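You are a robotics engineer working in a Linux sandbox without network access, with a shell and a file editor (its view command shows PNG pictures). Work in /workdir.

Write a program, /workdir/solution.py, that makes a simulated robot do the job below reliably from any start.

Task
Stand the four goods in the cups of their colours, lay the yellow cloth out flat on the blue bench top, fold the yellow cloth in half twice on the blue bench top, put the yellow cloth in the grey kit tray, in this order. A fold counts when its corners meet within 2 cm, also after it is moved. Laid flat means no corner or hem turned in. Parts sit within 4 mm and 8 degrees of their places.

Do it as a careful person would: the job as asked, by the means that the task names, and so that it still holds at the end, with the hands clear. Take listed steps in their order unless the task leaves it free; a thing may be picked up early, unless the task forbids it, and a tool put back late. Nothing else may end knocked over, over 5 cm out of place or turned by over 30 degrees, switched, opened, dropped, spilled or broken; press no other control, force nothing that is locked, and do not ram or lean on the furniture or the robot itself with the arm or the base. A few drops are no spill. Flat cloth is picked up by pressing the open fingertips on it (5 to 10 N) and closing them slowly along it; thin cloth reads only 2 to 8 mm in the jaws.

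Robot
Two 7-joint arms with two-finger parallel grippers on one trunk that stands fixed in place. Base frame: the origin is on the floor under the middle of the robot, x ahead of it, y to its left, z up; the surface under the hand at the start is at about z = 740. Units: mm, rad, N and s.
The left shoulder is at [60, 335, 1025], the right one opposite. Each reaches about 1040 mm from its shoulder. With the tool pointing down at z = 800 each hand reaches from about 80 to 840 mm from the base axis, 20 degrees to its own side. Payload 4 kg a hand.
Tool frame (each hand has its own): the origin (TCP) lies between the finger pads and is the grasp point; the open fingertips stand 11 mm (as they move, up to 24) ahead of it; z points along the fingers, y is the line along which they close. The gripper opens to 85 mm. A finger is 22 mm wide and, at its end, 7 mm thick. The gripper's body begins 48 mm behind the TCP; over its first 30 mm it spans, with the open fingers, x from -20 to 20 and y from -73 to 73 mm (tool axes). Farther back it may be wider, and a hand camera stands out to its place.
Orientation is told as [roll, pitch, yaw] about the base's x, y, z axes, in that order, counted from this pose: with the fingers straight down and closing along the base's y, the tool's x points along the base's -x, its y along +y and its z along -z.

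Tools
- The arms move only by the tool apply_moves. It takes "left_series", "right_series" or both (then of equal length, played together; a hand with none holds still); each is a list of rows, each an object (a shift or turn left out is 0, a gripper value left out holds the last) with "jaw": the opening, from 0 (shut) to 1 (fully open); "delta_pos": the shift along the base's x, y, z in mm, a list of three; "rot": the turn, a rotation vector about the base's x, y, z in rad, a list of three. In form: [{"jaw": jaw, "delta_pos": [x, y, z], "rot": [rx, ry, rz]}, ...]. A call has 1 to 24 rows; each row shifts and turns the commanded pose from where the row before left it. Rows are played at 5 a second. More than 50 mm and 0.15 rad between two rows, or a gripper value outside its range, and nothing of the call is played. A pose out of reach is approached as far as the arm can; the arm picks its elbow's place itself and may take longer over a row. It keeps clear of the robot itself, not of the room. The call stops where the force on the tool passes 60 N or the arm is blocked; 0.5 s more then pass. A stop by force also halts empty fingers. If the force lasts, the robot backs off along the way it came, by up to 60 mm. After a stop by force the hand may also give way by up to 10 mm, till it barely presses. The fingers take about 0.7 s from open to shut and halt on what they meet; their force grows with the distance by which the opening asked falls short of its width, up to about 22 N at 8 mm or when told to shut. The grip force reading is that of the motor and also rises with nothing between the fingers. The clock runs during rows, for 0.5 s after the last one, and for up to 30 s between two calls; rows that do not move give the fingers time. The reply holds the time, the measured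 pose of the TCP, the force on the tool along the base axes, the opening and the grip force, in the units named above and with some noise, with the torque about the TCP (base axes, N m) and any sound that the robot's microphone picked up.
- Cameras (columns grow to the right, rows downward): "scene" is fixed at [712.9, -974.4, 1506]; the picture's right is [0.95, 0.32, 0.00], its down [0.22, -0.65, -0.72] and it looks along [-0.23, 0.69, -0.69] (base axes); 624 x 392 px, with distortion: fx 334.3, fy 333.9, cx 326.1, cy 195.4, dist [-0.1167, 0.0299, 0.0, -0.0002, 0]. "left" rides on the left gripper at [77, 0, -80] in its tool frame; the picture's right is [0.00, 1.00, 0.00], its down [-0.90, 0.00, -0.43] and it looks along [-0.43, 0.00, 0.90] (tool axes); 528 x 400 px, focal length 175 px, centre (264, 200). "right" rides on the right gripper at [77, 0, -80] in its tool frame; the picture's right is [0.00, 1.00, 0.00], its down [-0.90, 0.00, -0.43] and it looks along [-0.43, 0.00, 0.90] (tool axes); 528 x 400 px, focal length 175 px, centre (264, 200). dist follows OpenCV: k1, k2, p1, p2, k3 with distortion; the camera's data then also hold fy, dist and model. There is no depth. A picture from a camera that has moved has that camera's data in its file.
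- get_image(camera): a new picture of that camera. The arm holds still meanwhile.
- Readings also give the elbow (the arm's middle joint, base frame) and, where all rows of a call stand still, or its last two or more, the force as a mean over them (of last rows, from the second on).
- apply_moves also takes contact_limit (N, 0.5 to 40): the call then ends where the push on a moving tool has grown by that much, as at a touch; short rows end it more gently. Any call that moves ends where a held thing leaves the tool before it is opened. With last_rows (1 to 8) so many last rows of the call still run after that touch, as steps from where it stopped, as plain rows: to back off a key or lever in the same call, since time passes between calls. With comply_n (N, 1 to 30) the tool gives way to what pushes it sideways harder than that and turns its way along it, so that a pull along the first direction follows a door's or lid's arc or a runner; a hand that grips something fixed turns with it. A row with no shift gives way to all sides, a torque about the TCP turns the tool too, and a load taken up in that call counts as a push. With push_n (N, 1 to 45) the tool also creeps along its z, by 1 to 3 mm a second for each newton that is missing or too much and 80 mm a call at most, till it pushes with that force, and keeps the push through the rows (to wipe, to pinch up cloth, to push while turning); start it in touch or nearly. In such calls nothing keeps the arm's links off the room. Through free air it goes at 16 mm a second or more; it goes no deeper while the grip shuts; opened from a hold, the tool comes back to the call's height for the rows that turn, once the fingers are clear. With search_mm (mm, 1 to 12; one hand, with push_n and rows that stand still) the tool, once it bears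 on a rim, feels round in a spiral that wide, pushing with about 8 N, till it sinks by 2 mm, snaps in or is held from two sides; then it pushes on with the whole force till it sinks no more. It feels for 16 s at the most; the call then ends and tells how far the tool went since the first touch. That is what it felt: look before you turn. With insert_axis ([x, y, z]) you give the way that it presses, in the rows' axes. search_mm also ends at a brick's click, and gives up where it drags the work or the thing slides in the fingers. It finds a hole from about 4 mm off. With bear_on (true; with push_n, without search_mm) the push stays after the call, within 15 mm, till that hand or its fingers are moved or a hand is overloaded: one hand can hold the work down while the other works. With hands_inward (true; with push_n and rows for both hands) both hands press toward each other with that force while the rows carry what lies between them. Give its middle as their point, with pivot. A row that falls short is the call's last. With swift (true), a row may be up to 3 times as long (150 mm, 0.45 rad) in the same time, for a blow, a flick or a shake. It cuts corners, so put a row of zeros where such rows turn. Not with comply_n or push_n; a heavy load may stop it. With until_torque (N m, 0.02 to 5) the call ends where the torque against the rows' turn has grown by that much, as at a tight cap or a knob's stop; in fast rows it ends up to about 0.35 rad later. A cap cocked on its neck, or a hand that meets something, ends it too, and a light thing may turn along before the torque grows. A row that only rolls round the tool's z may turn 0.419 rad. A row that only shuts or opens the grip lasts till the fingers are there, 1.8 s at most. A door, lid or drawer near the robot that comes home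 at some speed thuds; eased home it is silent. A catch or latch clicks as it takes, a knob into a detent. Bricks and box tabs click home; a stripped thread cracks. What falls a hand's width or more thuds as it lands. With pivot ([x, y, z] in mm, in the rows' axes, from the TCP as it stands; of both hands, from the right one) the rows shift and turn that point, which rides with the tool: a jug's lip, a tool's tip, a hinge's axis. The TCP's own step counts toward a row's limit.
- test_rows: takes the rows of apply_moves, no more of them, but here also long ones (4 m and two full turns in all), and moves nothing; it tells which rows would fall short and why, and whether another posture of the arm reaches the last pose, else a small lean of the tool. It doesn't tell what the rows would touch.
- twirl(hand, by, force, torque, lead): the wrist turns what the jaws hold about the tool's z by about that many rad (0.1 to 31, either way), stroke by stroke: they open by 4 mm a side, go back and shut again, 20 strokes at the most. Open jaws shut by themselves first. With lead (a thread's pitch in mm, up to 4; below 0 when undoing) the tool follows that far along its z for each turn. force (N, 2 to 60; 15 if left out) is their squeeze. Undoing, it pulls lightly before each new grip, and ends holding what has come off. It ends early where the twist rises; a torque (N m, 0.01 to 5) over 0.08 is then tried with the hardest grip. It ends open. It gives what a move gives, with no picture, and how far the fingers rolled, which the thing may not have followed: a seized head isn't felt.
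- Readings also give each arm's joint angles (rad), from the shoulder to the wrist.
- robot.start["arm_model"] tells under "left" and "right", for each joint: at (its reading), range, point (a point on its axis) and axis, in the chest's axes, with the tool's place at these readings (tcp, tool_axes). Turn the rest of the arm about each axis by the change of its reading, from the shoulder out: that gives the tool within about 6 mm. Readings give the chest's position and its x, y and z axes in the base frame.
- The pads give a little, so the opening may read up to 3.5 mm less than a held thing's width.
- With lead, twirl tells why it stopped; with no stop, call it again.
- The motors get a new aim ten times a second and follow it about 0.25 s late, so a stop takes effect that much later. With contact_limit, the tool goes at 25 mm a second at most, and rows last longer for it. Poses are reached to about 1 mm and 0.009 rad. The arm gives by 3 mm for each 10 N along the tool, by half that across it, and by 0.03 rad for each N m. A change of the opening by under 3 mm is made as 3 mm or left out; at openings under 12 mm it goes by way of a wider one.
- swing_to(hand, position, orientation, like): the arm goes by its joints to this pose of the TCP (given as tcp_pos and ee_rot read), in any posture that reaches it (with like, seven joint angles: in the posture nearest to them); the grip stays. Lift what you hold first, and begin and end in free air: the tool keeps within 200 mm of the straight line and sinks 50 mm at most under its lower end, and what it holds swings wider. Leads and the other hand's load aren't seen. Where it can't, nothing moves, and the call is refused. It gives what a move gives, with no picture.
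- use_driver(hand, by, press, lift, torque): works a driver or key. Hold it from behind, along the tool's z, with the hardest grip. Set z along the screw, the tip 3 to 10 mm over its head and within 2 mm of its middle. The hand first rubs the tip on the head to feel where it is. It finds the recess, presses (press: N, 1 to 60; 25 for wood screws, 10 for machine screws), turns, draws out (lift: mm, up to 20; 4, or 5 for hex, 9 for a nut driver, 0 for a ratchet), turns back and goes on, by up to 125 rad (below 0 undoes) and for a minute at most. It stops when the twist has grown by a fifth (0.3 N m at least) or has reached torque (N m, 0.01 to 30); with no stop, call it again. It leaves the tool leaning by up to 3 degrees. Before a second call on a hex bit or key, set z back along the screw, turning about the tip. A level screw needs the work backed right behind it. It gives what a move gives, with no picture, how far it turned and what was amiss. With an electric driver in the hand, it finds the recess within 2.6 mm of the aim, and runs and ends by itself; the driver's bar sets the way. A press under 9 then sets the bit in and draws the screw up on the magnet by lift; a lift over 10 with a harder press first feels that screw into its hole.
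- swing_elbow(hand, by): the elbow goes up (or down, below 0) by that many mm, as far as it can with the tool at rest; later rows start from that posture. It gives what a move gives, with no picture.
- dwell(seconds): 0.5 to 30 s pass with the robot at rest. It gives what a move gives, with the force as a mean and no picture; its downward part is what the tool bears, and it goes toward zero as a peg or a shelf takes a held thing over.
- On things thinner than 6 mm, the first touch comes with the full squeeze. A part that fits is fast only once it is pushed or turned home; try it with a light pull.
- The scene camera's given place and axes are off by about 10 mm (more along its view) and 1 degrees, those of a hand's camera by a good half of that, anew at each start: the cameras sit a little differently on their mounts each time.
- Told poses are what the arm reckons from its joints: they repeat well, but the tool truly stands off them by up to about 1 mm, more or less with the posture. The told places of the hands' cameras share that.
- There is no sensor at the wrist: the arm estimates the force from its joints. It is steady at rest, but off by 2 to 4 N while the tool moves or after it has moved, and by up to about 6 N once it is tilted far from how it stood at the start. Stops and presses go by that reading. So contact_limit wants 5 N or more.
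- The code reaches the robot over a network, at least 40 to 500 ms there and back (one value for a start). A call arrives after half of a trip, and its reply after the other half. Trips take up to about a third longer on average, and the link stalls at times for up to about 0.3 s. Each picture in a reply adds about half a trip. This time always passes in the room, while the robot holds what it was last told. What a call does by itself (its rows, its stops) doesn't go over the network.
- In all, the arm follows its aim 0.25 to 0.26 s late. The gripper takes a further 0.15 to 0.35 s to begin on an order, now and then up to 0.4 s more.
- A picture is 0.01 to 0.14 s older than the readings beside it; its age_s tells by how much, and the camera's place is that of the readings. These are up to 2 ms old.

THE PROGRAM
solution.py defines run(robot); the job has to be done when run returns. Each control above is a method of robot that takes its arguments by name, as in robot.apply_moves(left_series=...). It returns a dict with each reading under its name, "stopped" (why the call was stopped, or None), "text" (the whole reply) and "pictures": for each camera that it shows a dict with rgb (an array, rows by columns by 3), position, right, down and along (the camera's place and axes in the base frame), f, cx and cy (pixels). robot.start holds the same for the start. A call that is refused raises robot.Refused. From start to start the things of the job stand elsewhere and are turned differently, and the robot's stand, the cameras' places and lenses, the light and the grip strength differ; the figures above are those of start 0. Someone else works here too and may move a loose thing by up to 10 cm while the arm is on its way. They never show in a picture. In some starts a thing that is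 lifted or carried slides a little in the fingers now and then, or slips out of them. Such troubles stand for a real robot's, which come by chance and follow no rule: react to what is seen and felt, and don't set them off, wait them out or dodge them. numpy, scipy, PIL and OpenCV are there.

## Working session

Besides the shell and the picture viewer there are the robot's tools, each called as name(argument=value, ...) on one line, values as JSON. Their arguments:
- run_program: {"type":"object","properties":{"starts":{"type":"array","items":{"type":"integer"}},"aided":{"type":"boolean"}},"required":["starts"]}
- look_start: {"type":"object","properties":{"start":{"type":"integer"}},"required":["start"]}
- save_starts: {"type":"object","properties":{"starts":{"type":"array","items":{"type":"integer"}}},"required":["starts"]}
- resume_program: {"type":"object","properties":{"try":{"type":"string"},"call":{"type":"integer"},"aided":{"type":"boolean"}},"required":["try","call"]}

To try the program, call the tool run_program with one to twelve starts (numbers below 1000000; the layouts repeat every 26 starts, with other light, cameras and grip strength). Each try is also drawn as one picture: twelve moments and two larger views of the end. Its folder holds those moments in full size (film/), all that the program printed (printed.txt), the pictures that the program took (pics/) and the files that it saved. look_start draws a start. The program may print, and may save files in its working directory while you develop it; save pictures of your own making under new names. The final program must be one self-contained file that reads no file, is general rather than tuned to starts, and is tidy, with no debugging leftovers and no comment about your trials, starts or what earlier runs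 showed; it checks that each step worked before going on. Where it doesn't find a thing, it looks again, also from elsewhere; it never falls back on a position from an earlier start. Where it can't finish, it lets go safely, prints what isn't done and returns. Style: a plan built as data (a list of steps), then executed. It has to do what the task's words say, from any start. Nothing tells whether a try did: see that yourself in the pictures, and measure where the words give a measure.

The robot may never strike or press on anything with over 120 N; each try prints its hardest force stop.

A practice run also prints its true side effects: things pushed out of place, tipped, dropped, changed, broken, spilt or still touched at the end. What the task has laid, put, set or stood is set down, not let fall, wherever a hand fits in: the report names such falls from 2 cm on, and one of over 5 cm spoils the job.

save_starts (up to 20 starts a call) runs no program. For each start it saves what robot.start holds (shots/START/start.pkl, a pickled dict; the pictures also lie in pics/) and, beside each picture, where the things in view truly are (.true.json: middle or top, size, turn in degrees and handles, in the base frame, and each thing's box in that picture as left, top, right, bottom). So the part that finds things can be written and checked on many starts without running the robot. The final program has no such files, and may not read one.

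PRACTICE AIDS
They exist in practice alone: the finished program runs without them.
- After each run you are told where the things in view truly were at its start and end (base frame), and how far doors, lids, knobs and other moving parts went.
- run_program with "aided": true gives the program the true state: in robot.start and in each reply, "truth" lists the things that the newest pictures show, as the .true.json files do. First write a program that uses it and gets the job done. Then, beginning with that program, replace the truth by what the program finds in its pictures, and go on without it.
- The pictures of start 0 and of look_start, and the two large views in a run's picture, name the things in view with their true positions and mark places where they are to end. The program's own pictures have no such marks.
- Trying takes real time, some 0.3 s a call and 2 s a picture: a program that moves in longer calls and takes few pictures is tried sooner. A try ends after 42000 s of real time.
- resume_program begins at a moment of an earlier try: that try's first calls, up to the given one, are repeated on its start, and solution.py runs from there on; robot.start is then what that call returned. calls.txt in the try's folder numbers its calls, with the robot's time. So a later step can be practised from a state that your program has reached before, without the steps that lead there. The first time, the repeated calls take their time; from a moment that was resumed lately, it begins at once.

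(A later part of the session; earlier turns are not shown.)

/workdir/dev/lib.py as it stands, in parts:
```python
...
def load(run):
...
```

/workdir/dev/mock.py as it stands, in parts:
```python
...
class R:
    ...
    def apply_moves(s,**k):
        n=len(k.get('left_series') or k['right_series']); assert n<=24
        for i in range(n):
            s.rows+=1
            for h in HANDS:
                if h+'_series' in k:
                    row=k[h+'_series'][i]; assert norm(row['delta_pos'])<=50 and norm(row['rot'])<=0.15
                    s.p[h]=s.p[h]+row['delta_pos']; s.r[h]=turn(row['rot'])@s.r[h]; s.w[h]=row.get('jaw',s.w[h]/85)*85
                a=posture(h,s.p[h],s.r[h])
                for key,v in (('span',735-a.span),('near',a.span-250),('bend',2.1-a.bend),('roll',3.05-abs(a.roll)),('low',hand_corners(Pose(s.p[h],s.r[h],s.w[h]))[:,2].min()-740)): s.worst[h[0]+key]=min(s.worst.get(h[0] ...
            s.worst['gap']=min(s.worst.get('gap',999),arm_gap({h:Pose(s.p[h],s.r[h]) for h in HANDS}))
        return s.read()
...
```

```bash
cd /workdir && cat src/45_goods_seen.py src/60_goods.py
```

```text
# ---------------------------------------------------------------- finding the goods

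# Turned shapes as (height, radius): the coloured body, then the head above it, which is light (1) or
# dark (-1). grip: least and greatest height of the TCP above the foot.
Good = namedtuple("Good", "name colour body head tone grip")
GOODS = {good.colour: good for good in (
    Good("keyboard brush", "orange", [(0, 10.2), (2, 11.2), (42, 11.2)], [(42, 11.0), (52, 11.0), (74, 12.0)], -1, (50, 54)),
    Good("swab tube", "purple", [(0, 13.0), (2, 13.5), (78, 13.5)], [(78, 14.5), (92, 14.5)], 1, (54, 62)),
    Good("spray bottle", "teal", [(0, 14.5), (2, 16.6), (68, 16.6), (75, 14.2), (80, 10.5)],
         [(80, 10.0), (93, 10.0), (94, 7.0), (109, 7.0)], 1, (62, 70)),
    Good("air blower", "red", [(0, 16.0), (8, 19.4), (20, 20.4), (40, 20.4), (52, 18.0), (60, 14.5), (66, 7.4)],
         [(66, 6.0), (112, 1.6)], -1, (48, 70)))}


class Placing(namedtuple("Placing", "good foot axis")):
    """A good in space: the middle of its foot and the direction from there to its top."""

    @property
    def upright(self):
        return self.axis[2] > 0.95

    @property
    def middle(self):
        return self.point(self.good.body[-1][0] / 2)

    def point(self, height):
        return self.foot + np.multiply.outer(height, self.axis)

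    def surface(self, profile, count=28):
        heights, radii = np.array(profile, float).T
        first = unit(np.cross(self.axis, UP if abs(self.axis[2]) < 0.7 else [1.0, 0.0, 0.0]))
        ring = circle(count) @ np.array([first, np.cross(self.axis, first)])
        return (self.point(heights)[:, None] + radii[:, None, None] * ring).reshape(-1, 3)

    def cloud(self):
        """Points all over the good."""
        heights, radii = np.array(self.good.body + self.good.head, float).T
        levels = np.linspace(0, heights[-1], int(heights[-1] / 8) + 2)
        return self.surface(list(zip(levels, np.interp(levels, heights, radii))), 12)

    def carried(self, before, after):
        """Where the good is once the hand that holds it has gone from one pose to another."""
        change = after.rot @ before.rot.T
        return Placing(self.good, after.pos + change @ (self.foot - before.pos), change @ self.axis)


def girth(good):
    return max(radius for _, radius in good.body)


def standing(good, xy, floor=BENCH_Z):
    return Placing(good, at(xy, floor), UP)


def leaning(good, middle, yaw, slope):
    axis = at(along(yaw) * np.cos(slope), np.sin(slope))
    return Placing(good, middle - axis * good.body[-1][0] / 2, axis)


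def hull_distance(corners, points):
    """Signed distance in pixels from points to the convex hull of corners, below 0 inside it."""
    hull = corners[cv2.convexHull(corners.astype(np.float32), returnPoints=False)[:, 0]]
    sides = np.roll(hull, -1, 0) - hull
    normals = np.stack([sides[:, 1], -sides[:, 0]], 1) / (np.linalg.norm(sides, axis=1, keepdims=True) + 1e-9)
    return (points @ normals.T - (normals * hull).sum(1)).max(1)


def silhouette(view, placing):
    shape = view.fill(placing.surface(placing.good.body))
    for part in zip(placing.good.head, placing.good.head[1:]):
        shape |= view.fill(placing.surface(part))
    return shape


def bare_share(view, placing):
    """The share of a placing's silhouette that shows bare bench."""
    core = cv2.erode(silhouette(view, placing), disc(1)) > 0
    return float(view.mask("blue")[core].mean()) if core.any() else 1.0


class Sight:
    """What one picture shows of a good's coloured body, leaving out the cup of the same colour."""

    def __init__(self, view, good, bench, tray):
        self.view, self.good = view, good
        cup = tray.cup(good.colour) + circle(24) * (CUPS[good.colour][1] + 3)
        cup = view.fill(np.array([at(cup, TRAY_FLOOR_Z), at(cup, CUP_RIM_Z)]), 2)
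        mask = cv2.morphologyEx(view.mask(good.colour) & ~cup, cv2.MORPH_OPEN, np.ones((3, 3), np.uint8))
        off = bench.margins(view.on_level(np.stack([columns, rows], 1), BENCH_Z + 30)).min(1) < -45
        mask[rows[off], columns[off]] = 0
        if mask.any():
            labels = cv2.connectedComponents(cv2.dilate(mask, disc(16)))[1]
            mask &= labels == np.bincount(labels[mask > 0]).argmax()
        self.mask, self.pixels = mask > 0, np.argwhere(mask)[:, ::-1]
        self.outline, normals = view.outline(mask)
        # Only where the ground shows beyond it is the outline surely the body's own and not a label's.
        beyond = self.outline + 3.5 * normals
        self.sure = sample(view.mask("blue"), beyond) > 0.5
        if self.sure.sum() < 0.25 * len(beyond):
            self.sure |= sample(view.backdrop & ~cup, beyond) > 0.5

    def __bool__(self):
        return len(self.pixels) >= 25 and len(self.outline) >= 12

    def place(self):
        return self.view.on_level(self.pixels.mean(0), BENCH_Z + 25)

    def errors(self, placing):
        distance = hull_distance(self.view.project(placing.surface(self.good.body)), self.outline)
        return np.where(self.sure | (distance > 0), distance, 0.05 * distance)

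    def left_out(self, placing, grow=1):
        """The share of the body's pixels that lie outside a placing."""
        return 1 - self.view.fill(placing.surface(self.good.body), grow)[self.mask].mean()

    def misfit(self, placing):
        return self.left_out(placing) + bare_share(self.view, placing)

    def head_tone(self, placing):
        """How well the picture's brightness at a placing's head suits the good's head."""
        heights = np.linspace(self.good.head[0][0] + 5, self.good.head[-1][0] - 4, 6)
        return self.good.tone * sample(self.view.hsv[..., 2], self.view.project(placing.point(heights))).mean()


def fit_outlines(sights, build, guess, spread):
    """Fit the placing build(params) to the outlines in one or more pictures."""
    params, spread = np.array(guess, float), np.array(spread, float)
    for scale in (4.0, 0.6):
        params = least_squares(lambda p: np.concatenate([s.errors(build(p)) for s in sights] + [(p - guess) / spread]),
                               params, loss="cauchy", f_scale=scale, x_scale=spread, max_nfev=15).x
    return build(params)


def refit_good(sight, placing):
    """The placing shifted and turned on its level to suit a picture, or None if it does not suit it."""
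    def build(params):
        spin = turn(UP * params[2])
        return Placing(placing.good, placing.middle + at(params, 0.0) + spin @ (placing.foot - placing.middle), spin @ placing.axis)

    if not sight:
        return None
    placing = fit_outlines([sight], build, np.zeros(3), [60.0, 60.0, 1.0])
    return placing if sight.misfit(placing) < 0.16 else None


def spot_standing(sight, tray):
    floor = TRAY_FLOOR_Z if tray.distance(sight.place()) < 0 else BENCH_Z
    return refit_good(sight, standing(sight.good, sight.place(), floor))


def locate_good(sights):
    """The good in any attitude, from pictures taken from several sides; or None."""
    good, first = sights[0].good, max(sights, key=lambda sight: len(sight.pixels))
    rays = [unit(at(sight.place(), BENCH_Z + 25) - sight.view.eye) for sight in sights]
    planes = [np.eye(3) - np.outer(ray, ray) for ray in rays]
    middle = np.linalg.solve(sum(planes), sum(plane @ sight.view.eye for plane, sight in zip(planes, sights)))
    middle[2] = np.clip(middle[2], BENCH_Z + girth(good), BENCH_Z + 70)
    yaw = heading(np.linalg.eigh(np.cov(first.view.on_level(first.pixels, middle[2]).T))[1][:, 1])
    options = []
    for way, slope in ((0.0, 0.0), (np.pi, 0.0), (0.0, 0.7), (np.pi, 0.7), (0.0, np.pi / 2)):
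        placing = fit_outlines(sights, lambda p: leaning(good, p[:3], *p[3:]), np.r_[middle, yaw + way, slope],
                               [30.0, 30.0, 15.0, 0.7, 0.3])
        misfit = np.mean([sight.misfit(placing) for sight in sights])
        spread = np.mean(np.concatenate([np.minimum(np.abs(sight.errors(placing)), 3.0)[sight.sure] for sight in sights] + [[0.0]]))
        options.append((misfit + 0.05 * spread - 0.4 * np.mean([sight.head_tone(placing) for sight in sights]), misfit, placing))
    _, misfit, placing = min(options, key=lambda option: option[0])
    return placing if misfit < 0.25 else None
# ---------------------------------------------------------------- keeping track of the tray and the goods

CARRIER = "right"


def in_cup(job, colour):
    return standing(GOODS[colour], job.tray.cup(colour), TRAY_FLOOR_Z)


def set_tray(job, tray):
    """Note where the tray is, along with the goods that stand in it."""
    job.tray = tray
    job.goods.update({colour: in_cup(job, colour) for colour in job.seated})


def see_tray(job, view, held=None):
    """Update the tray's place from a picture. Returns whether the cups were where they were expected."""
    placings = [in_cup(job, colour) for colour in job.seated] + ([held] if held else [])
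    hidden = sum(silhouette(view, p._replace(foot=p.foot + UP * max(CUP_RIM_Z - p.foot[2], 0))) for p in placings)
    tray = refit_tray(view, job.tray, hidden)
    debug("tray", tray, job.tray)
    if tray:
        set_tray(job, tray)
    return bool(tray)


def find_tray(job):
    """Look at the tray from above and follow it if it has been shifted."""
    for z, twist in ((1000.0, 0.3), (930.0, 1.5), (1060.0, 0.9), (950.0, 2.8), (900.0, 0.3)):
        middle = job.tray.point(CUP_ROW / 2, 0)
        view = job.look_from(CARRIER, viewpoint(CARRIER, middle, z, facing(CARRIER, middle, twist), 0.1))
        if see_tray(job, view):
            return
        set_tray(job, match_tray(view, job.tray) or job.tray)
        if see_tray(job, view):
            return
    raise Trouble("the tray was not found again")


def sight_of(job, view, colour):
    return Sight(view, GOODS[colour], job.bench, job.tray)


def shows_seated(job, view, colour):
    """Whether a picture from the side shows the good upright in its cup: by its body above the rim or,
    where little of that shows, by its colour filling the cup's mouth."""
    sight, cup = sight_of(job, view, colour), job.tray.cup(colour)
    if len(sight.pixels) >= 40:
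        return sight.left_out(in_cup(job, colour), 2) < 0.1
    mouth = cup + CUPS[colour][1] * (0.25 * unit(view.eye[:2] - cup) + np.r_[0.15 * circle(6), 0.35 * circle(12)])
    return sample(view.mask(colour), view.project(at(mouth, CUP_RIM_Z))).mean() > 0.8


def examine(job, colour, place):
    """Look at a good from several sides to tell how it stands or lies."""
    sights = []
    poses = [viewpoint(CARRIER, place, TRAVEL_Z + 15, facing(CARRIER, place, twist)) for twist in (0.2, 1.4, 2.6, 3.8, 4.9)]
    for pose in [pose for pose in poses if job.wall_gap(pose) > 15]:
        sights += filter(None, [sight_of(job, job.look_from(CARRIER, pose), colour)])
        placing = locate_good(sights) if len(sights) >= 3 else None
        if placing:
            debug("examined", placing.foot, placing.axis)
            floor = TRAY_FLOOR_Z if job.tray.distance(placing.foot) < 0 else BENCH_Z
            return standing(placing.good, placing.middle, floor) if placing.upright and placing.foot[2] < floor + 8 else placing
    return None


def find_goods(job, colours, views):
    """Note where these goods are: from the given pictures if they show them standing, else by searching
    the bench and examining what shows their colour."""
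    job.lost |= set(colours)
    tours = itertools.chain(bench_tour(job), bench_tour(job, 900.0))
    patience = {colour: 2 for colour in colours}
    while views:
        for colour in job.lost & set(colours):
            sights = sorted(filter(None, (sight_of(job, view, colour) for view in views)), key=lambda s: -s.sure.sum())
            placing = next(filter(None, (spot_standing(sight, job.tray) for sight in sights[:2])), None)
            if sights and not placing and patience[colour]:
                patience[colour] -= 1
                placing = examine(job, colour, sights[0].place())
            if placing:
                job.goods[colour] = placing
                job.lost.remove(colour)
        views = list(itertools.islice(tours, 1)) if job.lost & set(colours) else []


def check_cups(job):
    """Look at the row of cups from the side, note which goods stand in them, and find the others."""
    yaws = job.tray.yaw + np.array([-0.5, -0.15, 0.3, np.pi - 0.5, np.pi, np.pi + 0.5])
    poses = [Pose(at(job.tray.point(CUP_ROW, 0) - 70 * along(yaw), TRAVEL_Z + 20), tool(yaw), JAW_MAX) for yaw in yaws]
    seated = set()
    for pose in [pose for pose in poses if ease(CARRIER, pose.pos, pose.rot) > 0 and job.wall_gap(pose) > 15][:3]:
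        view = job.look_from(CARRIER, pose)
        if not see_tray(job, view):
            find_tray(job)
        seated |= {colour for colour in GOODS if shows_seated(job, view, colour)}
        debug("check", seated)
        if job.seated <= seated:
            break
    job.seated = seated
    job.lost -= seated
    set_tray(job, job.tray)
    find_goods(job, set(GOODS) - seated, job.views[-3:])
```

```bash
cd /workdir && cat src/62_goods_plan.py src/64_goods_move.py
```

```text
# ---------------------------------------------------------------- planning how to move a good

# A way to move a good: the hand's pose where it takes it and where it lets go, and whether that is the cup.
Transfer = namedtuple("Transfer", "placing pick put into_cup merit")


def wide(good):
    return 2 * girth(good) + 24


def ajar(good):
    return 2 * girth(good) + 9


def grip_height(good, pitch):
    """The lowest grip that keeps the fingertips above the cup's rim and the palm clear of the good's top."""
    for height in np.arange(good.grip[0], good.grip[1] + 1, 2.0):
        pose = Pose(UP * height, tool(0.0, pitch), 2 * girth(good))
        if hand_corners(pose)[:, 2].min() > 24 and hand_gap(pose, standing(good, [0, 0], 0.0).cloud(), slice(5)) > 4:
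            return height
    return None


def pose_merit(job, pose, points, heap=()):
    """How safe and easy a pose is, along with the straight way up from it; 0 is the least to accept."""
    points = points[np.linalg.norm(points[:, :2] - pose.pos[:2], axis=1) < 230]
    high = pose._replace(pos=pose.pos + 90 * UP)
    merit = min(14.0, ease(CARRIER, pose.pos, pose.rot), ease(CARRIER, high.pos, high.rot))
    if merit >= 0:
        merit = min(merit, job.wall_gap(pose) - 15, hand_gap(pose, heap) + 4)
    for lift in (0, 25, 55):
        if merit >= 0:
            merit = min(merit, hand_gap(pose._replace(pos=pose.pos + lift * UP), points) - 2.5)
    return merit


def best_yaw(job, pose, pivot, points, heap=()):
    """The pose turned about the upright line through pivot to its best yaw, as (merit, pose)."""
    spins = [turn(UP * (facing(CARRIER, pivot[:2], twist) - yaw_of(pose.rot))) for twist in np.arange(0.25, 5.2, 0.2)]
    poses = [Pose(pivot + spin @ (pose.pos - pivot), spin @ pose.rot, pose.jaw) for spin in spins]
    merits = [pose_merit(job, pose, points, heap) for pose in poses]
    best = max(range(len(poses)), key=lambda k: merits[k] - 0.05 * abs(k - 6) - 50 * (merits[k] < 0))
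    return merits[best], poses[best]


def free_spot(job, good, near):
    """A bare place on the bench, within easy reach, to put a good on for a new grip."""
    bench = job.bench
    grid = np.stack(np.meshgrid(np.arange(max(bench.near + 90, 380), min(bench.far - 130, 660), 20.0),
                                np.arange(bench.right + 70, 80, 20.0)), -1).reshape(-1, 2)
    taken = np.concatenate([job.obstacles(good.colour), job.heap])[::3, :2]
    room = np.minimum(np.linalg.norm(grid[:, None] - taken, axis=2).min(1), job.tray.distance(grid))
    return grid[np.argmax(np.minimum(room, 90) - 0.08 * np.linalg.norm(grid - near, axis=1))]


def upright_transfers(job, placing, spot, points):
    """Ways to take a standing good to its cup or, where that fails, to the spot."""
    good = placing.good
    for pitch in (0.0, 0.3, -0.3, 0.5, -0.5, 0.7, -0.7, 0.9, -0.9):
        height = grip_height(good, pitch)
        if height is None:
            continue
        hand = Pose(placing.point(height), tool(0.0, pitch), wide(good))
        pick_merit, pick = best_yaw(job, hand, hand.pos, points, job.heap)
        cost = 5 * abs(pitch) + 0.6 * (height - good.grip[0])
        for target, into_cup in ((in_cup(job, good.colour), True), (standing(good, spot), False)):
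            hand = hand._replace(pos=target.point(height), jaw=ajar(good) if into_cup else wide(good))
            merit, put = best_yaw(job, hand, hand.pos, points, () if into_cup else job.heap)
            merit = min(0.4 * pick_merit, merit)
            yield Transfer(placing, pick, put, into_cup, merit - cost - 30 * (not into_cup) - 100 * (merit < 0))
            if merit >= 0 or pick_merit < 0:
                break


def fallen_transfers(job, placing, spot, points):
    """Ways to stand a fallen good up on the spot or, where the hand cannot lean enough, to lay it there."""
    good, slope = placing.good, np.arcsin(placing.axis[2])
    floor = TRAY_FLOOR_Z if job.tray.distance(placing.middle) < 0 else BENCH_Z
    upward = unit(UP - placing.axis * placing.axis[2])
    for lean, way, opening in itertools.product((0.8, 0.55, 1.0, 0.3, 0.0, -0.4), (1, -1), (wide(good), ajar(good) + 3)):
        rot = tool(heading(placing.axis) + (np.pi if way < 0 else 0.0), way * lean)
        corners = hand_corners(Pose(np.zeros(3), rot, 2 * girth(good)))
        start = placing.point(min(good.body[-1][0] - 12, 40.0))
        picks = [Pose(start - rot[:, 2] * ((corners @ upward).min() + dip) / (rot[:, 2] @ upward), rot, opening)
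                 for dip in (13.0, 10.0, 7.5, 5.0)]
        picks = [(pose_merit(job, pick, points, job.heap) + 1.5, pick) for pick in picks
                 if pick.pos[2] + corners[:, 2].min() > floor + 2]
        if not picks:
            continue
        pick_merit, pick = next((entry for entry in picks if entry[0] >= 0), picks[-1])
        stands = lean + slope > 0.5
        swing = turn(unit(np.cross(placing.axis, UP)) * (stands * np.pi / 2 - slope))
        rest = Placing(good, at(spot, BENCH_Z + girth(good) * (not stands)), swing @ placing.axis)
        hand = Pose(rest.foot + swing @ (pick.pos - placing.foot), swing @ rot, wide(good))
        merit, put = best_yaw(job, hand, rest.middle, points, job.heap) if pick_merit >= 0 else (pick_merit, hand)
        merit = min(merit, pick_merit, 4.0)
        cost = 30 + 20 * (not stands) + 5 * abs(lean + slope - 0.8) + (wide(good) - opening) / 4
        yield Transfer(placing, pick, put, False, merit - cost - 100 * (merit < 0))


def plan_transfer(job, placing):
    transfers = upright_transfers if placing.upright else fallen_transfers
    options = transfers(job, placing, free_spot(job, placing.good, placing.foot[:2]), job.obstacles(placing.good.colour))
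    return max(options, key=lambda option: option.merit, default=Transfer(placing, None, None, False, -np.inf))


def segment_gaps(start, end, points):
    """Level distances from each of the points to each of the segments from start to end."""
    start, end = np.broadcast_arrays(np.atleast_2d(start), np.atleast_2d(end))
    way, offsets = (end - start)[:, None], points[:, :2] - start[:, None]
    share = np.clip((offsets * way).sum(2) / ((way ** 2).sum(2) + 1e-9), 0, 1)
    return np.linalg.norm(offsets - share[..., None] * way, axis=2)


def route(job, start, gates, points, room):
    """The short level way from start by one bend to one of the gates that leaves most room to the points,
    as (bend, gate)."""
    bends = np.stack(np.meshgrid(*[np.arange(-400.0, 401, 40)] * 2), -1).reshape(-1, 2) + start
    bends = bends[(job.bench.margins(bends).min(1) > min(job.bench.margins(start).min() - 1, 70))]
    wanted = np.minimum(room, np.linalg.norm(points[:, :2] - start, axis=1) - 1)
    options = []
    for gate in gates:
        gaps = np.minimum(segment_gaps(start, bends, points), segment_gaps(bends, gate, points))
        cost = (np.linalg.norm(bends - start, axis=1) + np.linalg.norm(bends - gate, axis=1)
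                + 30 * np.max(wanted - gaps, axis=1, initial=0.0))
        options.append((cost.min(), bends[cost.argmin()], gate))
    return min(options, key=lambda option: option[0])[1:]


def carry_path(job, held, transfer):
    """Poses, row by row, that carry the held good slowly and as low as what lies on its way allows, so that
    it stays upright if it slips. They end beside its cup, from where the camera sees that, or over its spot."""
    here, put = job.pose(CARRIER), transfer.put
    points = np.concatenate([job.obstacles(held.good.colour), job.heap])
    start, goal = held.middle[:2], held.carried(here, put)
    sides = sorted((transfer.into_cup * side * put.rot[:, 1] for side in (-80, 80)),
                   key=lambda side: -ease(CARRIER, put.pos + side + 45 * UP, put.rot))
    gates = [(goal.middle + side)[:2] for side in sides[:1 + (ease(CARRIER, put.pos + sides[1] + 45 * UP, put.rot) > -6)]]
    for foot_z in BENCH_Z + np.array([44.0, 70, 100, 135]):
        bend, gate = route(job, start, gates, points[points[:, 2] > foot_z - 10][::3], girth(held.good) + 32)
        first = here.pos + UP * max(foot_z - held.cloud()[:, 2].min(), 0.0)
        last = put.pos + UP * (foot_z - goal.cloud()[:, 2].min())
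        first[2] = max(first[2], last[2])
        legs = [Pose(first), Pose(at(bend + here.pos[:2] - start, first[2]), put.rot if norm(bend - start) > norm(gate - bend) else None),
                Pose(last + at(gate - goal.middle[:2], 0.0), put.rot), Pose(last)]
        legs = [{CARRIER: pose, "step": 13} for pose in legs]
        gap = 99.0
        for pose in job.arms.trace(legs)[CARRIER]:
            if norm((pose.pos - here.pos)[:2]) > 8 and norm((pose.pos - last)[:2]) > 8:
                near = points[np.linalg.norm(points[:, :2] - pose.pos[:2], axis=1) < 190]
                load = held.carried(here, pose).cloud()[::2]
                pose = pose._replace(jaw=here.jaw)
                gap = min(gap, hand_gap(pose, near), job.wall_gap(pose),
                          np.linalg.norm(near[::2, None] - load, axis=2).min(initial=99.0) - 1)
        debug("carry", foot_z, bend, gate, gap)
        if gap > 7:
            break
    return job.arms.trace(legs[:-1])[CARRIER][1:]
# ---------------------------------------------------------------- standing the goods in their cups

class Load:
    """A good in the fingers."""

    def __init__(self, job, placing):
        self.job, self.good, self.grip, self.gripped = job, placing.good, job.pose(CARRIER), placing
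        self.slid = 0.0

    def at(self, pose=None):
        return self.gripped.carried(self.grip, pose or self.job.pose(CARRIER))

    @property
    def held(self):
        return self.job.arms.opening(CARRIER) > girth(self.good)

    def check(self):
        """See whether the good has slid down in the fingers, and raise the hand by as much. Returns the picture."""
        job, placing = self.job, self.at()
        view = job.look(CARRIER)
        sight = sight_of(job, view, self.good.colour)
        if not self.held:
            raise Trouble("it slipped out of the fingers")
        if sight and placing.foot[2] > BENCH_Z:
            slides = np.arange(0.0, min(placing.foot[2] - BENCH_Z, 60.0), 2.0)
            misfits = np.array([sight.misfit(placing._replace(foot=placing.foot - slide * UP)) for slide in slides])
            slide = slides[np.argmin(misfits + 0.0015 * slides)]
            debug("slide", slide, misfits[0], misfits.min(), job.arms.opening(CARRIER))
            if slide > 6:
                self.gripped = placing._replace(foot=placing.foot - slide * UP).carried(job.pose(CARRIER), self.grip)
                self.slid += slide
                job.go({CARRIER: Pose(job.arms.pos(CARRIER) + slide * UP), "step": 13})
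        return view

    def lower(self, floor):
        """Lower the good until it bears on something. Returns how far above the floor it then seems to be."""
        def gap():
            return self.at().cloud()[:, 2].min() - floor

        for _ in range(3):
            before = gap()
            touched = self.job.arms.move({CARRIER: Pose(self.job.arms.pos(CARRIER) - UP * (before + 6)), "step": 5},
                                         contact_limit=6.0)
            if not self.held:
                raise Trouble("it slipped out of the fingers")
            if gap() < 3 or not touched or before - gap() < 1.5:
                break
        return gap()


def take(job, transfer):
    """Close in on the good, checking its place on the way, and grip it. Returns None if it was not there."""
    placing, pick = transfer.placing, transfer.pick
    good = placing.good
    stations = [above(pick), pick]
    if placing.upright and pick.rot[2, 0] > 0.1:
        # Pitched like this, the camera would look straight down on the good's head and miss its body.
        rot = tool(yaw_of(pick.rot))
        stations.insert(0, drawn_in(CARRIER, above(Pose(pick.pos + 25 * rot[:, 0], rot, pick.jaw))))
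    view = job.look_from(CARRIER, stations[0])
    for index in range(len(stations)):
        view = job.look(CARRIER) if index else view
        seen = refit_good(sight_of(job, view, good.colour), placing)
        debug("seen", seen and seen.foot, bare_share(view, placing))
        if seen and norm(seen.middle - placing.middle) < 7 and seen.axis @ placing.axis > 0.99:
            if abs(unit(view.eye - placing.middle) @ placing.axis) < 0.96:
                stations = [station._replace(pos=station.pos + seen.middle - placing.middle) for station in stations]
                placing = seen
        elif seen or bare_share(view, placing) > 0.25:
            job.go(job.rise(CARRIER))
            find_goods(job, [good.colour], [view])
            return None
        goal = stations[min(index + 1, len(stations) - 1)]
        if norm(goal.pos - job.arms.pos(CARRIER)) > 1.2:
            job.go({CARRIER: Pose(at(goal.pos, max(job.arms.pos(CARRIER)[2], goal.pos[2])), goal.rot)},
                   {CARRIER: goal, "step": 25}, {})
    job.go({CARRIER: Pose(jaw=2 * girth(good) + 6)}, {CARRIER: Pose(jaw=0.0), "rows": 3})
    here = job.pose(CARRIER)
    closing = here.rot[:, 1]
    load = Load(job, Placing(good, placing.foot - closing * (closing @ (placing.foot - here.pos)),
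                             unit(placing.axis - closing * (closing @ placing.axis))))
    if not load.held:
        raise Trouble("the fingers missed it")
    return load


def carry(job, load, transfer):
    """Take the load to where its transfer nearly ends, checking it before it crosses the tray's wall.
    Returns the picture from there."""
    path = carry_path(job, load.at(), transfer)
    distances = np.array([job.tray.distance(load.at(pose).middle) for pose in path])
    wall = int(np.argmax(distances < girth(load.good) + 22))
    for part in filter(None, (path[:wall], path[wall:])):
        job.go(*({CARRIER: pose._replace(pos=pose.pos + load.slid * UP)} for pose in part), {})
        view = load.check()
    return view


def put_down(job, load, transfer):
    """Carry the load to where the transfer ends and set it down there."""
    view = carry(job, load, transfer)
    if not transfer.into_cup:
        load.lower(BENCH_Z)
        return
    if not see_tray(job, view, load.at()):
        raise Trouble("the cups are not where they were")
    here = job.pose(CARRIER)
    rot = turn(np.cross(load.at().axis, UP)) @ here.rot
    shift = in_cup(job, load.good.colour).point(34.0) - load.at(Pose(here.pos, rot)).foot
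    job.go({CARRIER: Pose(here.pos + at(shift, max(shift[2], 0.0)), rot), "step": 13}, {CARRIER: Pose(here.pos + shift), "step": 13}, {})
    gap = load.lower(TRAY_FLOOR_Z)
    debug("gap", gap, job.arms.force(CARRIER))
    if 7 < gap < 30:
        job.arms.move({CARRIER: Pose(), "rows": 3}, push_n=6.0, search_mm=5.0, insert_axis=[0.0, 0.0, -1.0])
        gap = load.at().foot[2] - TRAY_FLOOR_Z
        debug("searched", gap)
    if gap > 15:
        raise Trouble("it does not go into its cup")


def put_back(job, load):
    """Set a good that is still in the fingers down where it was taken."""
    here, grip = job.pose(CARRIER), load.grip
    high = max(here.pos[2] + 100, grip.pos[2] + load.slid + 150)
    floor = load.gripped.cloud()[:, 2].min() + load.slid
    job.go({CARRIER: Pose(at(here.pos, high)), "step": 20}, {CARRIER: Pose(at(grip.pos, high), grip.rot), "step": 20},
           {CARRIER: Pose(grip.pos + (load.slid + 55) * UP), "step": 20})
    load.lower(floor)


def let_go(job, opening):
    """Open the fingers, gently at first, and lift the hand away."""
    job.go({CARRIER: Pose(jaw=min(job.arms.opening(CARRIER) + 12, opening)), "rows": 3}, {CARRIER: Pose(jaw=opening), "rows": 2})
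    job.go({**job.rise(CARRIER), "step": 30})


def move_good(job, transfer):
    """Carry out a transfer; after a mishap, free the hand and look where things are."""
    good, load = transfer.placing.good, None
    try:
        load = take(job, transfer)
        if load:
            debug("held", load.at().foot, load.grip.jaw)
            put_down(job, load, transfer)
            job.goods[good.colour] = load.at()
            let_go(job, transfer.put.jaw)
            if transfer.into_cup:
                job.seated.add(good.colour)
            else:
                find_goods(job, [good.colour], [job.look(CARRIER)])
    except Trouble as trouble:
        note(f"The {good.name} needs another try: {trouble}.")
        if load and load.held:
            with contextlib.suppress(Trouble):
                put_back(job, load)
        let_go(job, wide(good))
        check_cups(job)


def stand_goods(job):
    """Stand every good in its cup, shortest first where the others leave room for it."""
    job.go({"left": job.resting("left")})
    find_goods(job, list(GOODS), job.views[-8:])
    fruitless = 0
    for _ in range(14):
        transfers = []
        waiting = [colour for colour in GOODS if colour not in job.lost | job.seated]
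        # A good that lies about may be in the others' way, so it comes first.
        for colour in sorted(waiting, key=lambda colour: job.goods[colour].upright):
            transfers.append(plan_transfer(job, job.goods[colour]))
            if transfers[-1].merit > -80:
                break
        transfer = max(transfers, key=lambda option: option.merit, default=None)
        if transfer and transfer.merit > -145:
            debug("plan", transfer.placing.good.colour, transfer.placing.foot, transfer.placing.axis, transfer.into_cup, transfer.merit, transfer.pick.pos, transfer.pick.rot[:, 2], yaw_of(transfer.pick.rot), yaw_of(transfer.put.rot))
            move_good(job, transfer)
        else:
            check_cups(job)
            fruitless += 1
            if len(job.seated) == len(GOODS):
                return
            if fruitless > 2:
                break
    raise Trouble("not in its cup: " + ", ".join(GOODS[colour].name for colour in GOODS if colour not in job.seated))
```

```bash
cd /workdir && timeout 300 python3 dev/mock.py 2>&1 | head -120
```

```text
Bench(near=216, far=794, right=-604, left=494)
     {} 7
  hold 0.0 0 lay [465. 290.] [-0.  1.] 490
       comfort 38.242537470666825
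     {} 97
  hold 1.57 364 lay [715.  20.] [ 1. -0.] 370
       comfort 40.006722758614984
     {} 186
  hold 0.74 225 lay [395.   0.] [-1.  0.] 340
       comfort 41.70673776230109
     {} 276
  hold 1.57 291 lay [475.  10.] [ 0.34 -0.94] 270
       comfort 14.401816477763038
     {'rroll': -0.08} 369
  hold 1.92 123 lay [425. -20.] [-1.  0.] 250
       comfort [-115, -34, -422, -54, -736, -108] [ 0. -1.]
     {'llow': -7.19, 'rroll': -0.06, 'rlow': -7.13} 580
  hold 1.92 123 lay [425. -20.] [-1.  0.] 250
Bench(near=420, far=998, right=-454, left=644)
     {} 9
  hold 0.0 0 lay [550. 400.] [-0.  1.] 450
       comfort 10.440811215854046
     {} 99
  hold 1.57 364 lay [770. 130.] [ 1. -0.] 340
       comfort 20.78950097559725
     {'lspan': 7.0, 'rspan': 7.0} 188
  hold 0.74 225 lay [450. 110.] [-1.  0.] 400
       comfort 52.39502305741762
     {'lspan': 7.0, 'rspan': 7.47} 277
  hold 1.57 291 lay [590. 230.] [-0.34  0.94] 240
       comfort 10.84349538263574
     {'lspan': 10.94, 'rroll': -0.08} 366
  hold 1.92 123 lay [530.  90.] [-1.  0.] 250
       comfort [-44, -32, -361, -47, -678, -58] [ 0. -1.]
     {'llow': -7.13, 'rroll': -0.02, 'rlow': -7.05} 575
  hold 1.92 123 lay [530.  90.] [-1.  0.] 250
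Bench(near=420, far=998, right=-604, left=494)
     {} 10
  hold 0.0 0 lay [550. 290.] [-0.  1.] 490
       comfort 21.718235448246098
     {} 100
  hold 1.57 364 lay [770.   0.] [ 1. -0.] 340
       comfort 10.466786019795105
     {'lspan': 7.0, 'rspan': 7.0} 190
  hold 0.74 220 lay [450.   0.] [-1.  0.] 400
       comfort 37.19166503323996
     {'lspan': 7.0} 276
  hold 1.57 291 lay [590. 130.] [-0.34  0.94] 270
       comfort 50.57264073980616
     {'lspan': 7.0} 353
  hold 1.92 123 lay [560. -20.] [-1.  0.] 250
       comfort [-102, -34, -418, -51, -737, -109] [ 0. -1.]
     {'llow': -7.13, 'rroll': -0.07, 'rlow': -7.13} 565
  hold 1.92 123 lay [560. -20.] [-1.  0.] 250
Bench(near=216, far=794, right=-454, left=644)
     {} 5
  hold 0.0 0 lay [455. 400.] [-0.  1.] 450
       comfort 21.08873409641686
     {} 95
  hold 1.57 364 lay [715. 130.] [ 1. -0.] 400
       comfort 8.21511373676022
     {'rspan': 7.0} 185
  hold 0.74 225 lay [335. 110.] [-1.  0.] 400
       comfort 44.7060422621786
     {} 272
  hold 1.57 291 lay [475.  20.] [ 0.34 -0.94] 270
       comfort 12.99231779929729
     {'rroll': -0.02} 363
  hold 1.92 123 lay [435. 120.] [-1.  0.] 250
       comfort [-34, -34, -342, -53, -647, -60] [ 0. -1.]
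     {'llow': -7.19, 'rroll': -0.06, 'rlow': -7.13} 547
  hold 1.92 123 lay [435. 120.] [-1.  0.] 250
Bench(near=216, far=794, right=-554, left=544)
     {} 6
  hold 0.0 0 lay [625. 230.] [-0.  1.] 490
       comfort 11.250093264260375
     {} 98
  hold 1.57 364 lay [715. 240.] [ 1. -0.] 400
       comfort -17.975624371022644
       comfort -30.577348226520645
     {'rspan': 7.0} 194
  hold 0.0 0 lay [625. 230.] [-0.  1.] 490
       comfort 11.250093264260375
     {} 274
  hold 1.57 364 lay [715. 240.] [ 1. -0.] 400
       comfort -17.975624371022644
       comfort -30.577348226520645
     {'rspan': 7.0} 369
  hold 0.0 0 lay [625. 230.] [-0.  1.] 490
       comfort 11.250093264260375
     {} 449
  hold 1.57 364 lay [715. 240.] [ 1. -0.] 400
       comfort -17.975624371022644
       comfort -30.577348226520645
     {'rspan': 7.0} 544
  hold 0.0 0 lay [625. 230.] [-0.  1.] 490
       comfort 11.250093264260375
     {} 624
  hold 1.57 364 lay [715. 240.] [ 1. -0.] 400
       comfort -12.978169299838049
       comfort -30.553996788726497
     {'rspan': 7.0} 719
  hold 0.0 0 lay [625. 230.] [-0.  1.] 490
       comfort 11.250093264260375
     {} 799
  hold 1.57 364 lay [715. 240.] [ 1. -0.] 400
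       comfort -17.975624371022644
       comfort -30.577348226520645
     {'rspan': 7.0} 895
  hold 0.0 0 lay [625. 230.] [-0.  1.] 490
       comfort 11.250093264260375
     {} 975
  hold 1.57 364 lay [715. 240.] [ 1. -0.] 400
       comfort -17.975624371022644
       comfort -30.577348226520645
     {'rspan': 7.0} 1070
  hold 0.0 0 lay [625. 230.] [-0.  1.] 490
       comfort 11.250093264260375
     {} 1150
  hold 1.57 364 lay [715. 240.] [ 1. -0.] 400
```

```bash
cd /workdir && python3 - <<'E'
import pickle
s=pickle.load(open('shots/0/start.pkl','rb'))
for h in ('left','right'):
    print([j['range'] for j in s['arm_model'][h]['joints']] if 'joints' in s['arm_model'][h] else s['arm_model'][h])
E
sed -i "s/^            s.worst\['gap'\]=min/            if os.environ.get('V') and abs(a.roll)>2.95: print('        roll',h,round(a.roll,2),s.p[h].round(),round(yaw_of(s.r[h]),2),s.r[h][:,2].round(2),[f.name for f in __import__('traceback').extract_stack()[-6:-1]])\n&/" dev/mock.py; V=1 timeout 300 python3 dev/mock.py 2>&1 | head -60
```

```text
{'at': [-0.04643, 0.29548, -0.63966, 1.49871, 0.17767, 1.40551, 2.5398], 'range': [[-3.05433, 3.05433], [-2.19911, 2.19911], [-3.05433, 3.05433], [0.03491, 2.53073], [-3.05433, 3.05433], [-2.04204, 2.04204], [-3.05433, 3.05433]], 'point': [[60.0, 330.0, -128.4], [59.8, 335.4, 0.0], [120.6, 344.6, 201.3], [178.4, 342.1, 403.6], [344.6, 220.5, 370.5], [430.6, 161.2, 353.1], [430.6, 161.1, 185.7]], 'axis': [[0.0, 0.0, -1.0], [-0.0464, 0.9989, 0.0], [0.2909, 0.0135, 0.9567], [0.5332, 0.828, -0.1738], [0.8133, -0.5582, -0.1641], [0.5659, 0.8244, 0.0005], [0.0006, 0.0001, -1.0]], 'slides': [False, False, False, False, False, False, False], 'tcp': [430.7, 161.1, 43.6], 'tool_axes': [[-1.0, -0.0002, -0.0006], [-0.0002, 1.0, 0.0001], [0.0006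, 0.0001, -1.0]]}
{'at': [-0.73496, 0.64909, -1.47044, 1.57167, 0.64717, 1.50831, 2.38342], 'range': [[-3.05433, 3.05433], [-2.19911, 2.19911], [-3.05433, 3.05433], [0.03491, 2.53073], [-3.05433, 3.05433], [-2.04204, 2.04204], [-3.05433, 3.05433]], 'point': [[60.0, -330.0, -128.4], [56.4, -334.0, 0.0], [146.5, -424.0, 167.6], [237.5, -505.4, 339.0], [385.5, -358.8, 330.1], [462.3, -286.1, 323.6], [462.4, -285.9, 156.2]], 'axis': [[0.0, 0.0, 1.0], [0.6705, 0.7419, 0.0], [-0.4484, 0.4053, -0.7966], [-0.5209, 0.6058, 0.6014], [-0.726, -0.685, 0.0612], [-0.6863, 0.7273, -0.0005], [-0.0013, -0.0005, 1.0]], 'slides': [False, False, False, False, False, False, False], 'tcp': [462.5, -285.8, 14.1], 'tool_axes': [[-1.0, 0.0017, -0.0013], [0.0017, 1.0, 0.0005], [0.0013, 0.0005, -1.0]]}
Bench(near=216, far=794, right=-604, left=494)
     {} 7
  hold 0.0 0 lay [465. 290.] [-0.  1.] 490
       comfort 38.242537470666825
     {} 97
  hold 1.57 364 lay [715.  20.] [ 1. -0.] 370
       comfort 40.60714446163198
     {} 186
  hold 0.74 220 lay [395.   0.] [-1.  0.] 340
       comfort 41.70673776230109
     {} 276
  hold 1.57 291 lay [475.  10.] [ 0.34 -0.94] 270
        roll right -3.0 [398. -25. 904.] 0.88 [-0.  0. -1.] ['fold', 'hang_and_lay', 'go', 'move', 'call']
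        roll right 3.13 [377.   3. 911.] 0.81 [-0.  0. -1.] ['fold', 'hang_and_lay', 'go', 'move', 'call']
        roll right 2.98 [357.  31. 918.] 0.73 [-0.  0. -1.] ['fold', 'hang_and_lay', 'go', 'move', 'call']
       comfort 14.401816477763038
     {'rroll': -0.08} 369
  hold 1.92 123 lay [425. -20.] [-1.  0.] 250
       comfort [-115, -34, -422, -54, -736, -108] [ 0. -1.]
        roll right -2.96 [ 508. -352.  929.] 0.14 [ 0. -0. -1.] ['stow_cloth', 'look_from', 'go', 'move', 'call']
        roll right -3.11 [ 514. -349.  930.] -0.0 [ 0. -0. -1.] ['stow_cloth', 'look_from', 'go', 'move', 'call']
        roll right -3.11 [ 514. -349.  930.] -0.0 [ 0. -0. -1.] ['stow_cloth', 'look_from', 'go', 'move', 'call']
        roll right -3.11 [ 514. -349.  930.] -0.0 [ 0. -0. -1.] ['stow_cloth', 'look_from', 'go', 'move', 'call']
     {'llow': -7.19, 'rroll': -0.06, 'rlow': -7.13} 580
  hold 1.92 123 lay [425. -20.] [-1.  0.] 250
Bench(near=420, far=998, right=-454, left=644)
     {} 9
  hold 0.0 0 lay [550. 400.] [-0.  1.] 450
       comfort 10.440811215854046
     {} 99
  hold 1.57 364 lay [770. 130.] [ 1. -0.] 340
       comfort 15.76753677804424
     {'lspan': 7.0, 'rspan': 7.0} 189
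  hold 0.74 220 lay [450. 110.] [-1.  0.] 400
       comfort 52.39502305741762
     {'lspan': 7.0, 'rspan': 7.0} 278
  hold 1.57 291 lay [590. 230.] [-0.34  0.94] 240
        roll right -2.95 [526. -37. 916.] 0.76 [ 0.  0. -1.] ['fold', 'hang_and_lay', 'go', 'move', 'call']
        roll right -3.06 [524. -38. 925.] 0.66 [ 0.  0. -1.] ['fold', 'hang_and_lay', 'go', 'move', 'call']
        roll right 3.13 [528. -40. 925.] 0.55 [ 0.  0. -1.] ['fold', 'hang_and_lay', 'go', 'move', 'call']
        roll right 3.04 [532. -43. 925.] 0.45 [ 0.  0. -1.] ['fold', 'hang_and_lay', 'go', 'move', 'call']
       comfort 10.84349538263574
     {'lspan': 10.94, 'rroll': -0.08} 367
  hold 1.92 123 lay [530.  90.] [-1.  0.] 250
        roll right -3.07 [ 503. -234. 1000.] 0.3 [-0.1  -0.03 -1.  ] ['find_tray', 'look_from', 'go', 'move', 'call']
        roll right -3.07 [ 503. -234. 1000.] 0.3 [-0.1  -0.03 -1.  ] ['find_tray', 'look_from', 'go', 'move', 'call']
        roll right -3.07 [ 503. -234. 1000.] 0.3 [-0.1  -0.03 -1.  ] ['find_tray', 'look_from', 'go', 'move', 'call']
       comfort [-44, -32, -361, -47, -678, -58] [ 0. -1.]
        roll right -3.07 [ 503. -234. 1000.] 0.3 [-0.1  -0.03 -1.  ] ['stow_cloth', 'pinch', 'go', 'move', 'call']
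        roll right -3.0 [ 503. -198.  990.] 0.44 [-0.08 -0.03 -1.  ] ['stow_cloth', 'pinch', 'go', 'move', 'call']
     {'llow': -7.13, 'rroll': -0.02, 'rlow': -7.05} 576
  hold 1.92 123 lay [530.  90.] [-1.  0.] 250
Bench(near=420, far=998, right=-604, left=494)
     {} 10
  hold 0.0 0 lay [550. 290.] [-0.  1.] 490
       comfort 21.718235448246098
     {} 100
  hold 1.57 364 lay [770.   0.] [ 1. -0.] 340
       comfort 10.466786019795105
     {'lspan': 7.0, 'rspan': 7.0} 190
```

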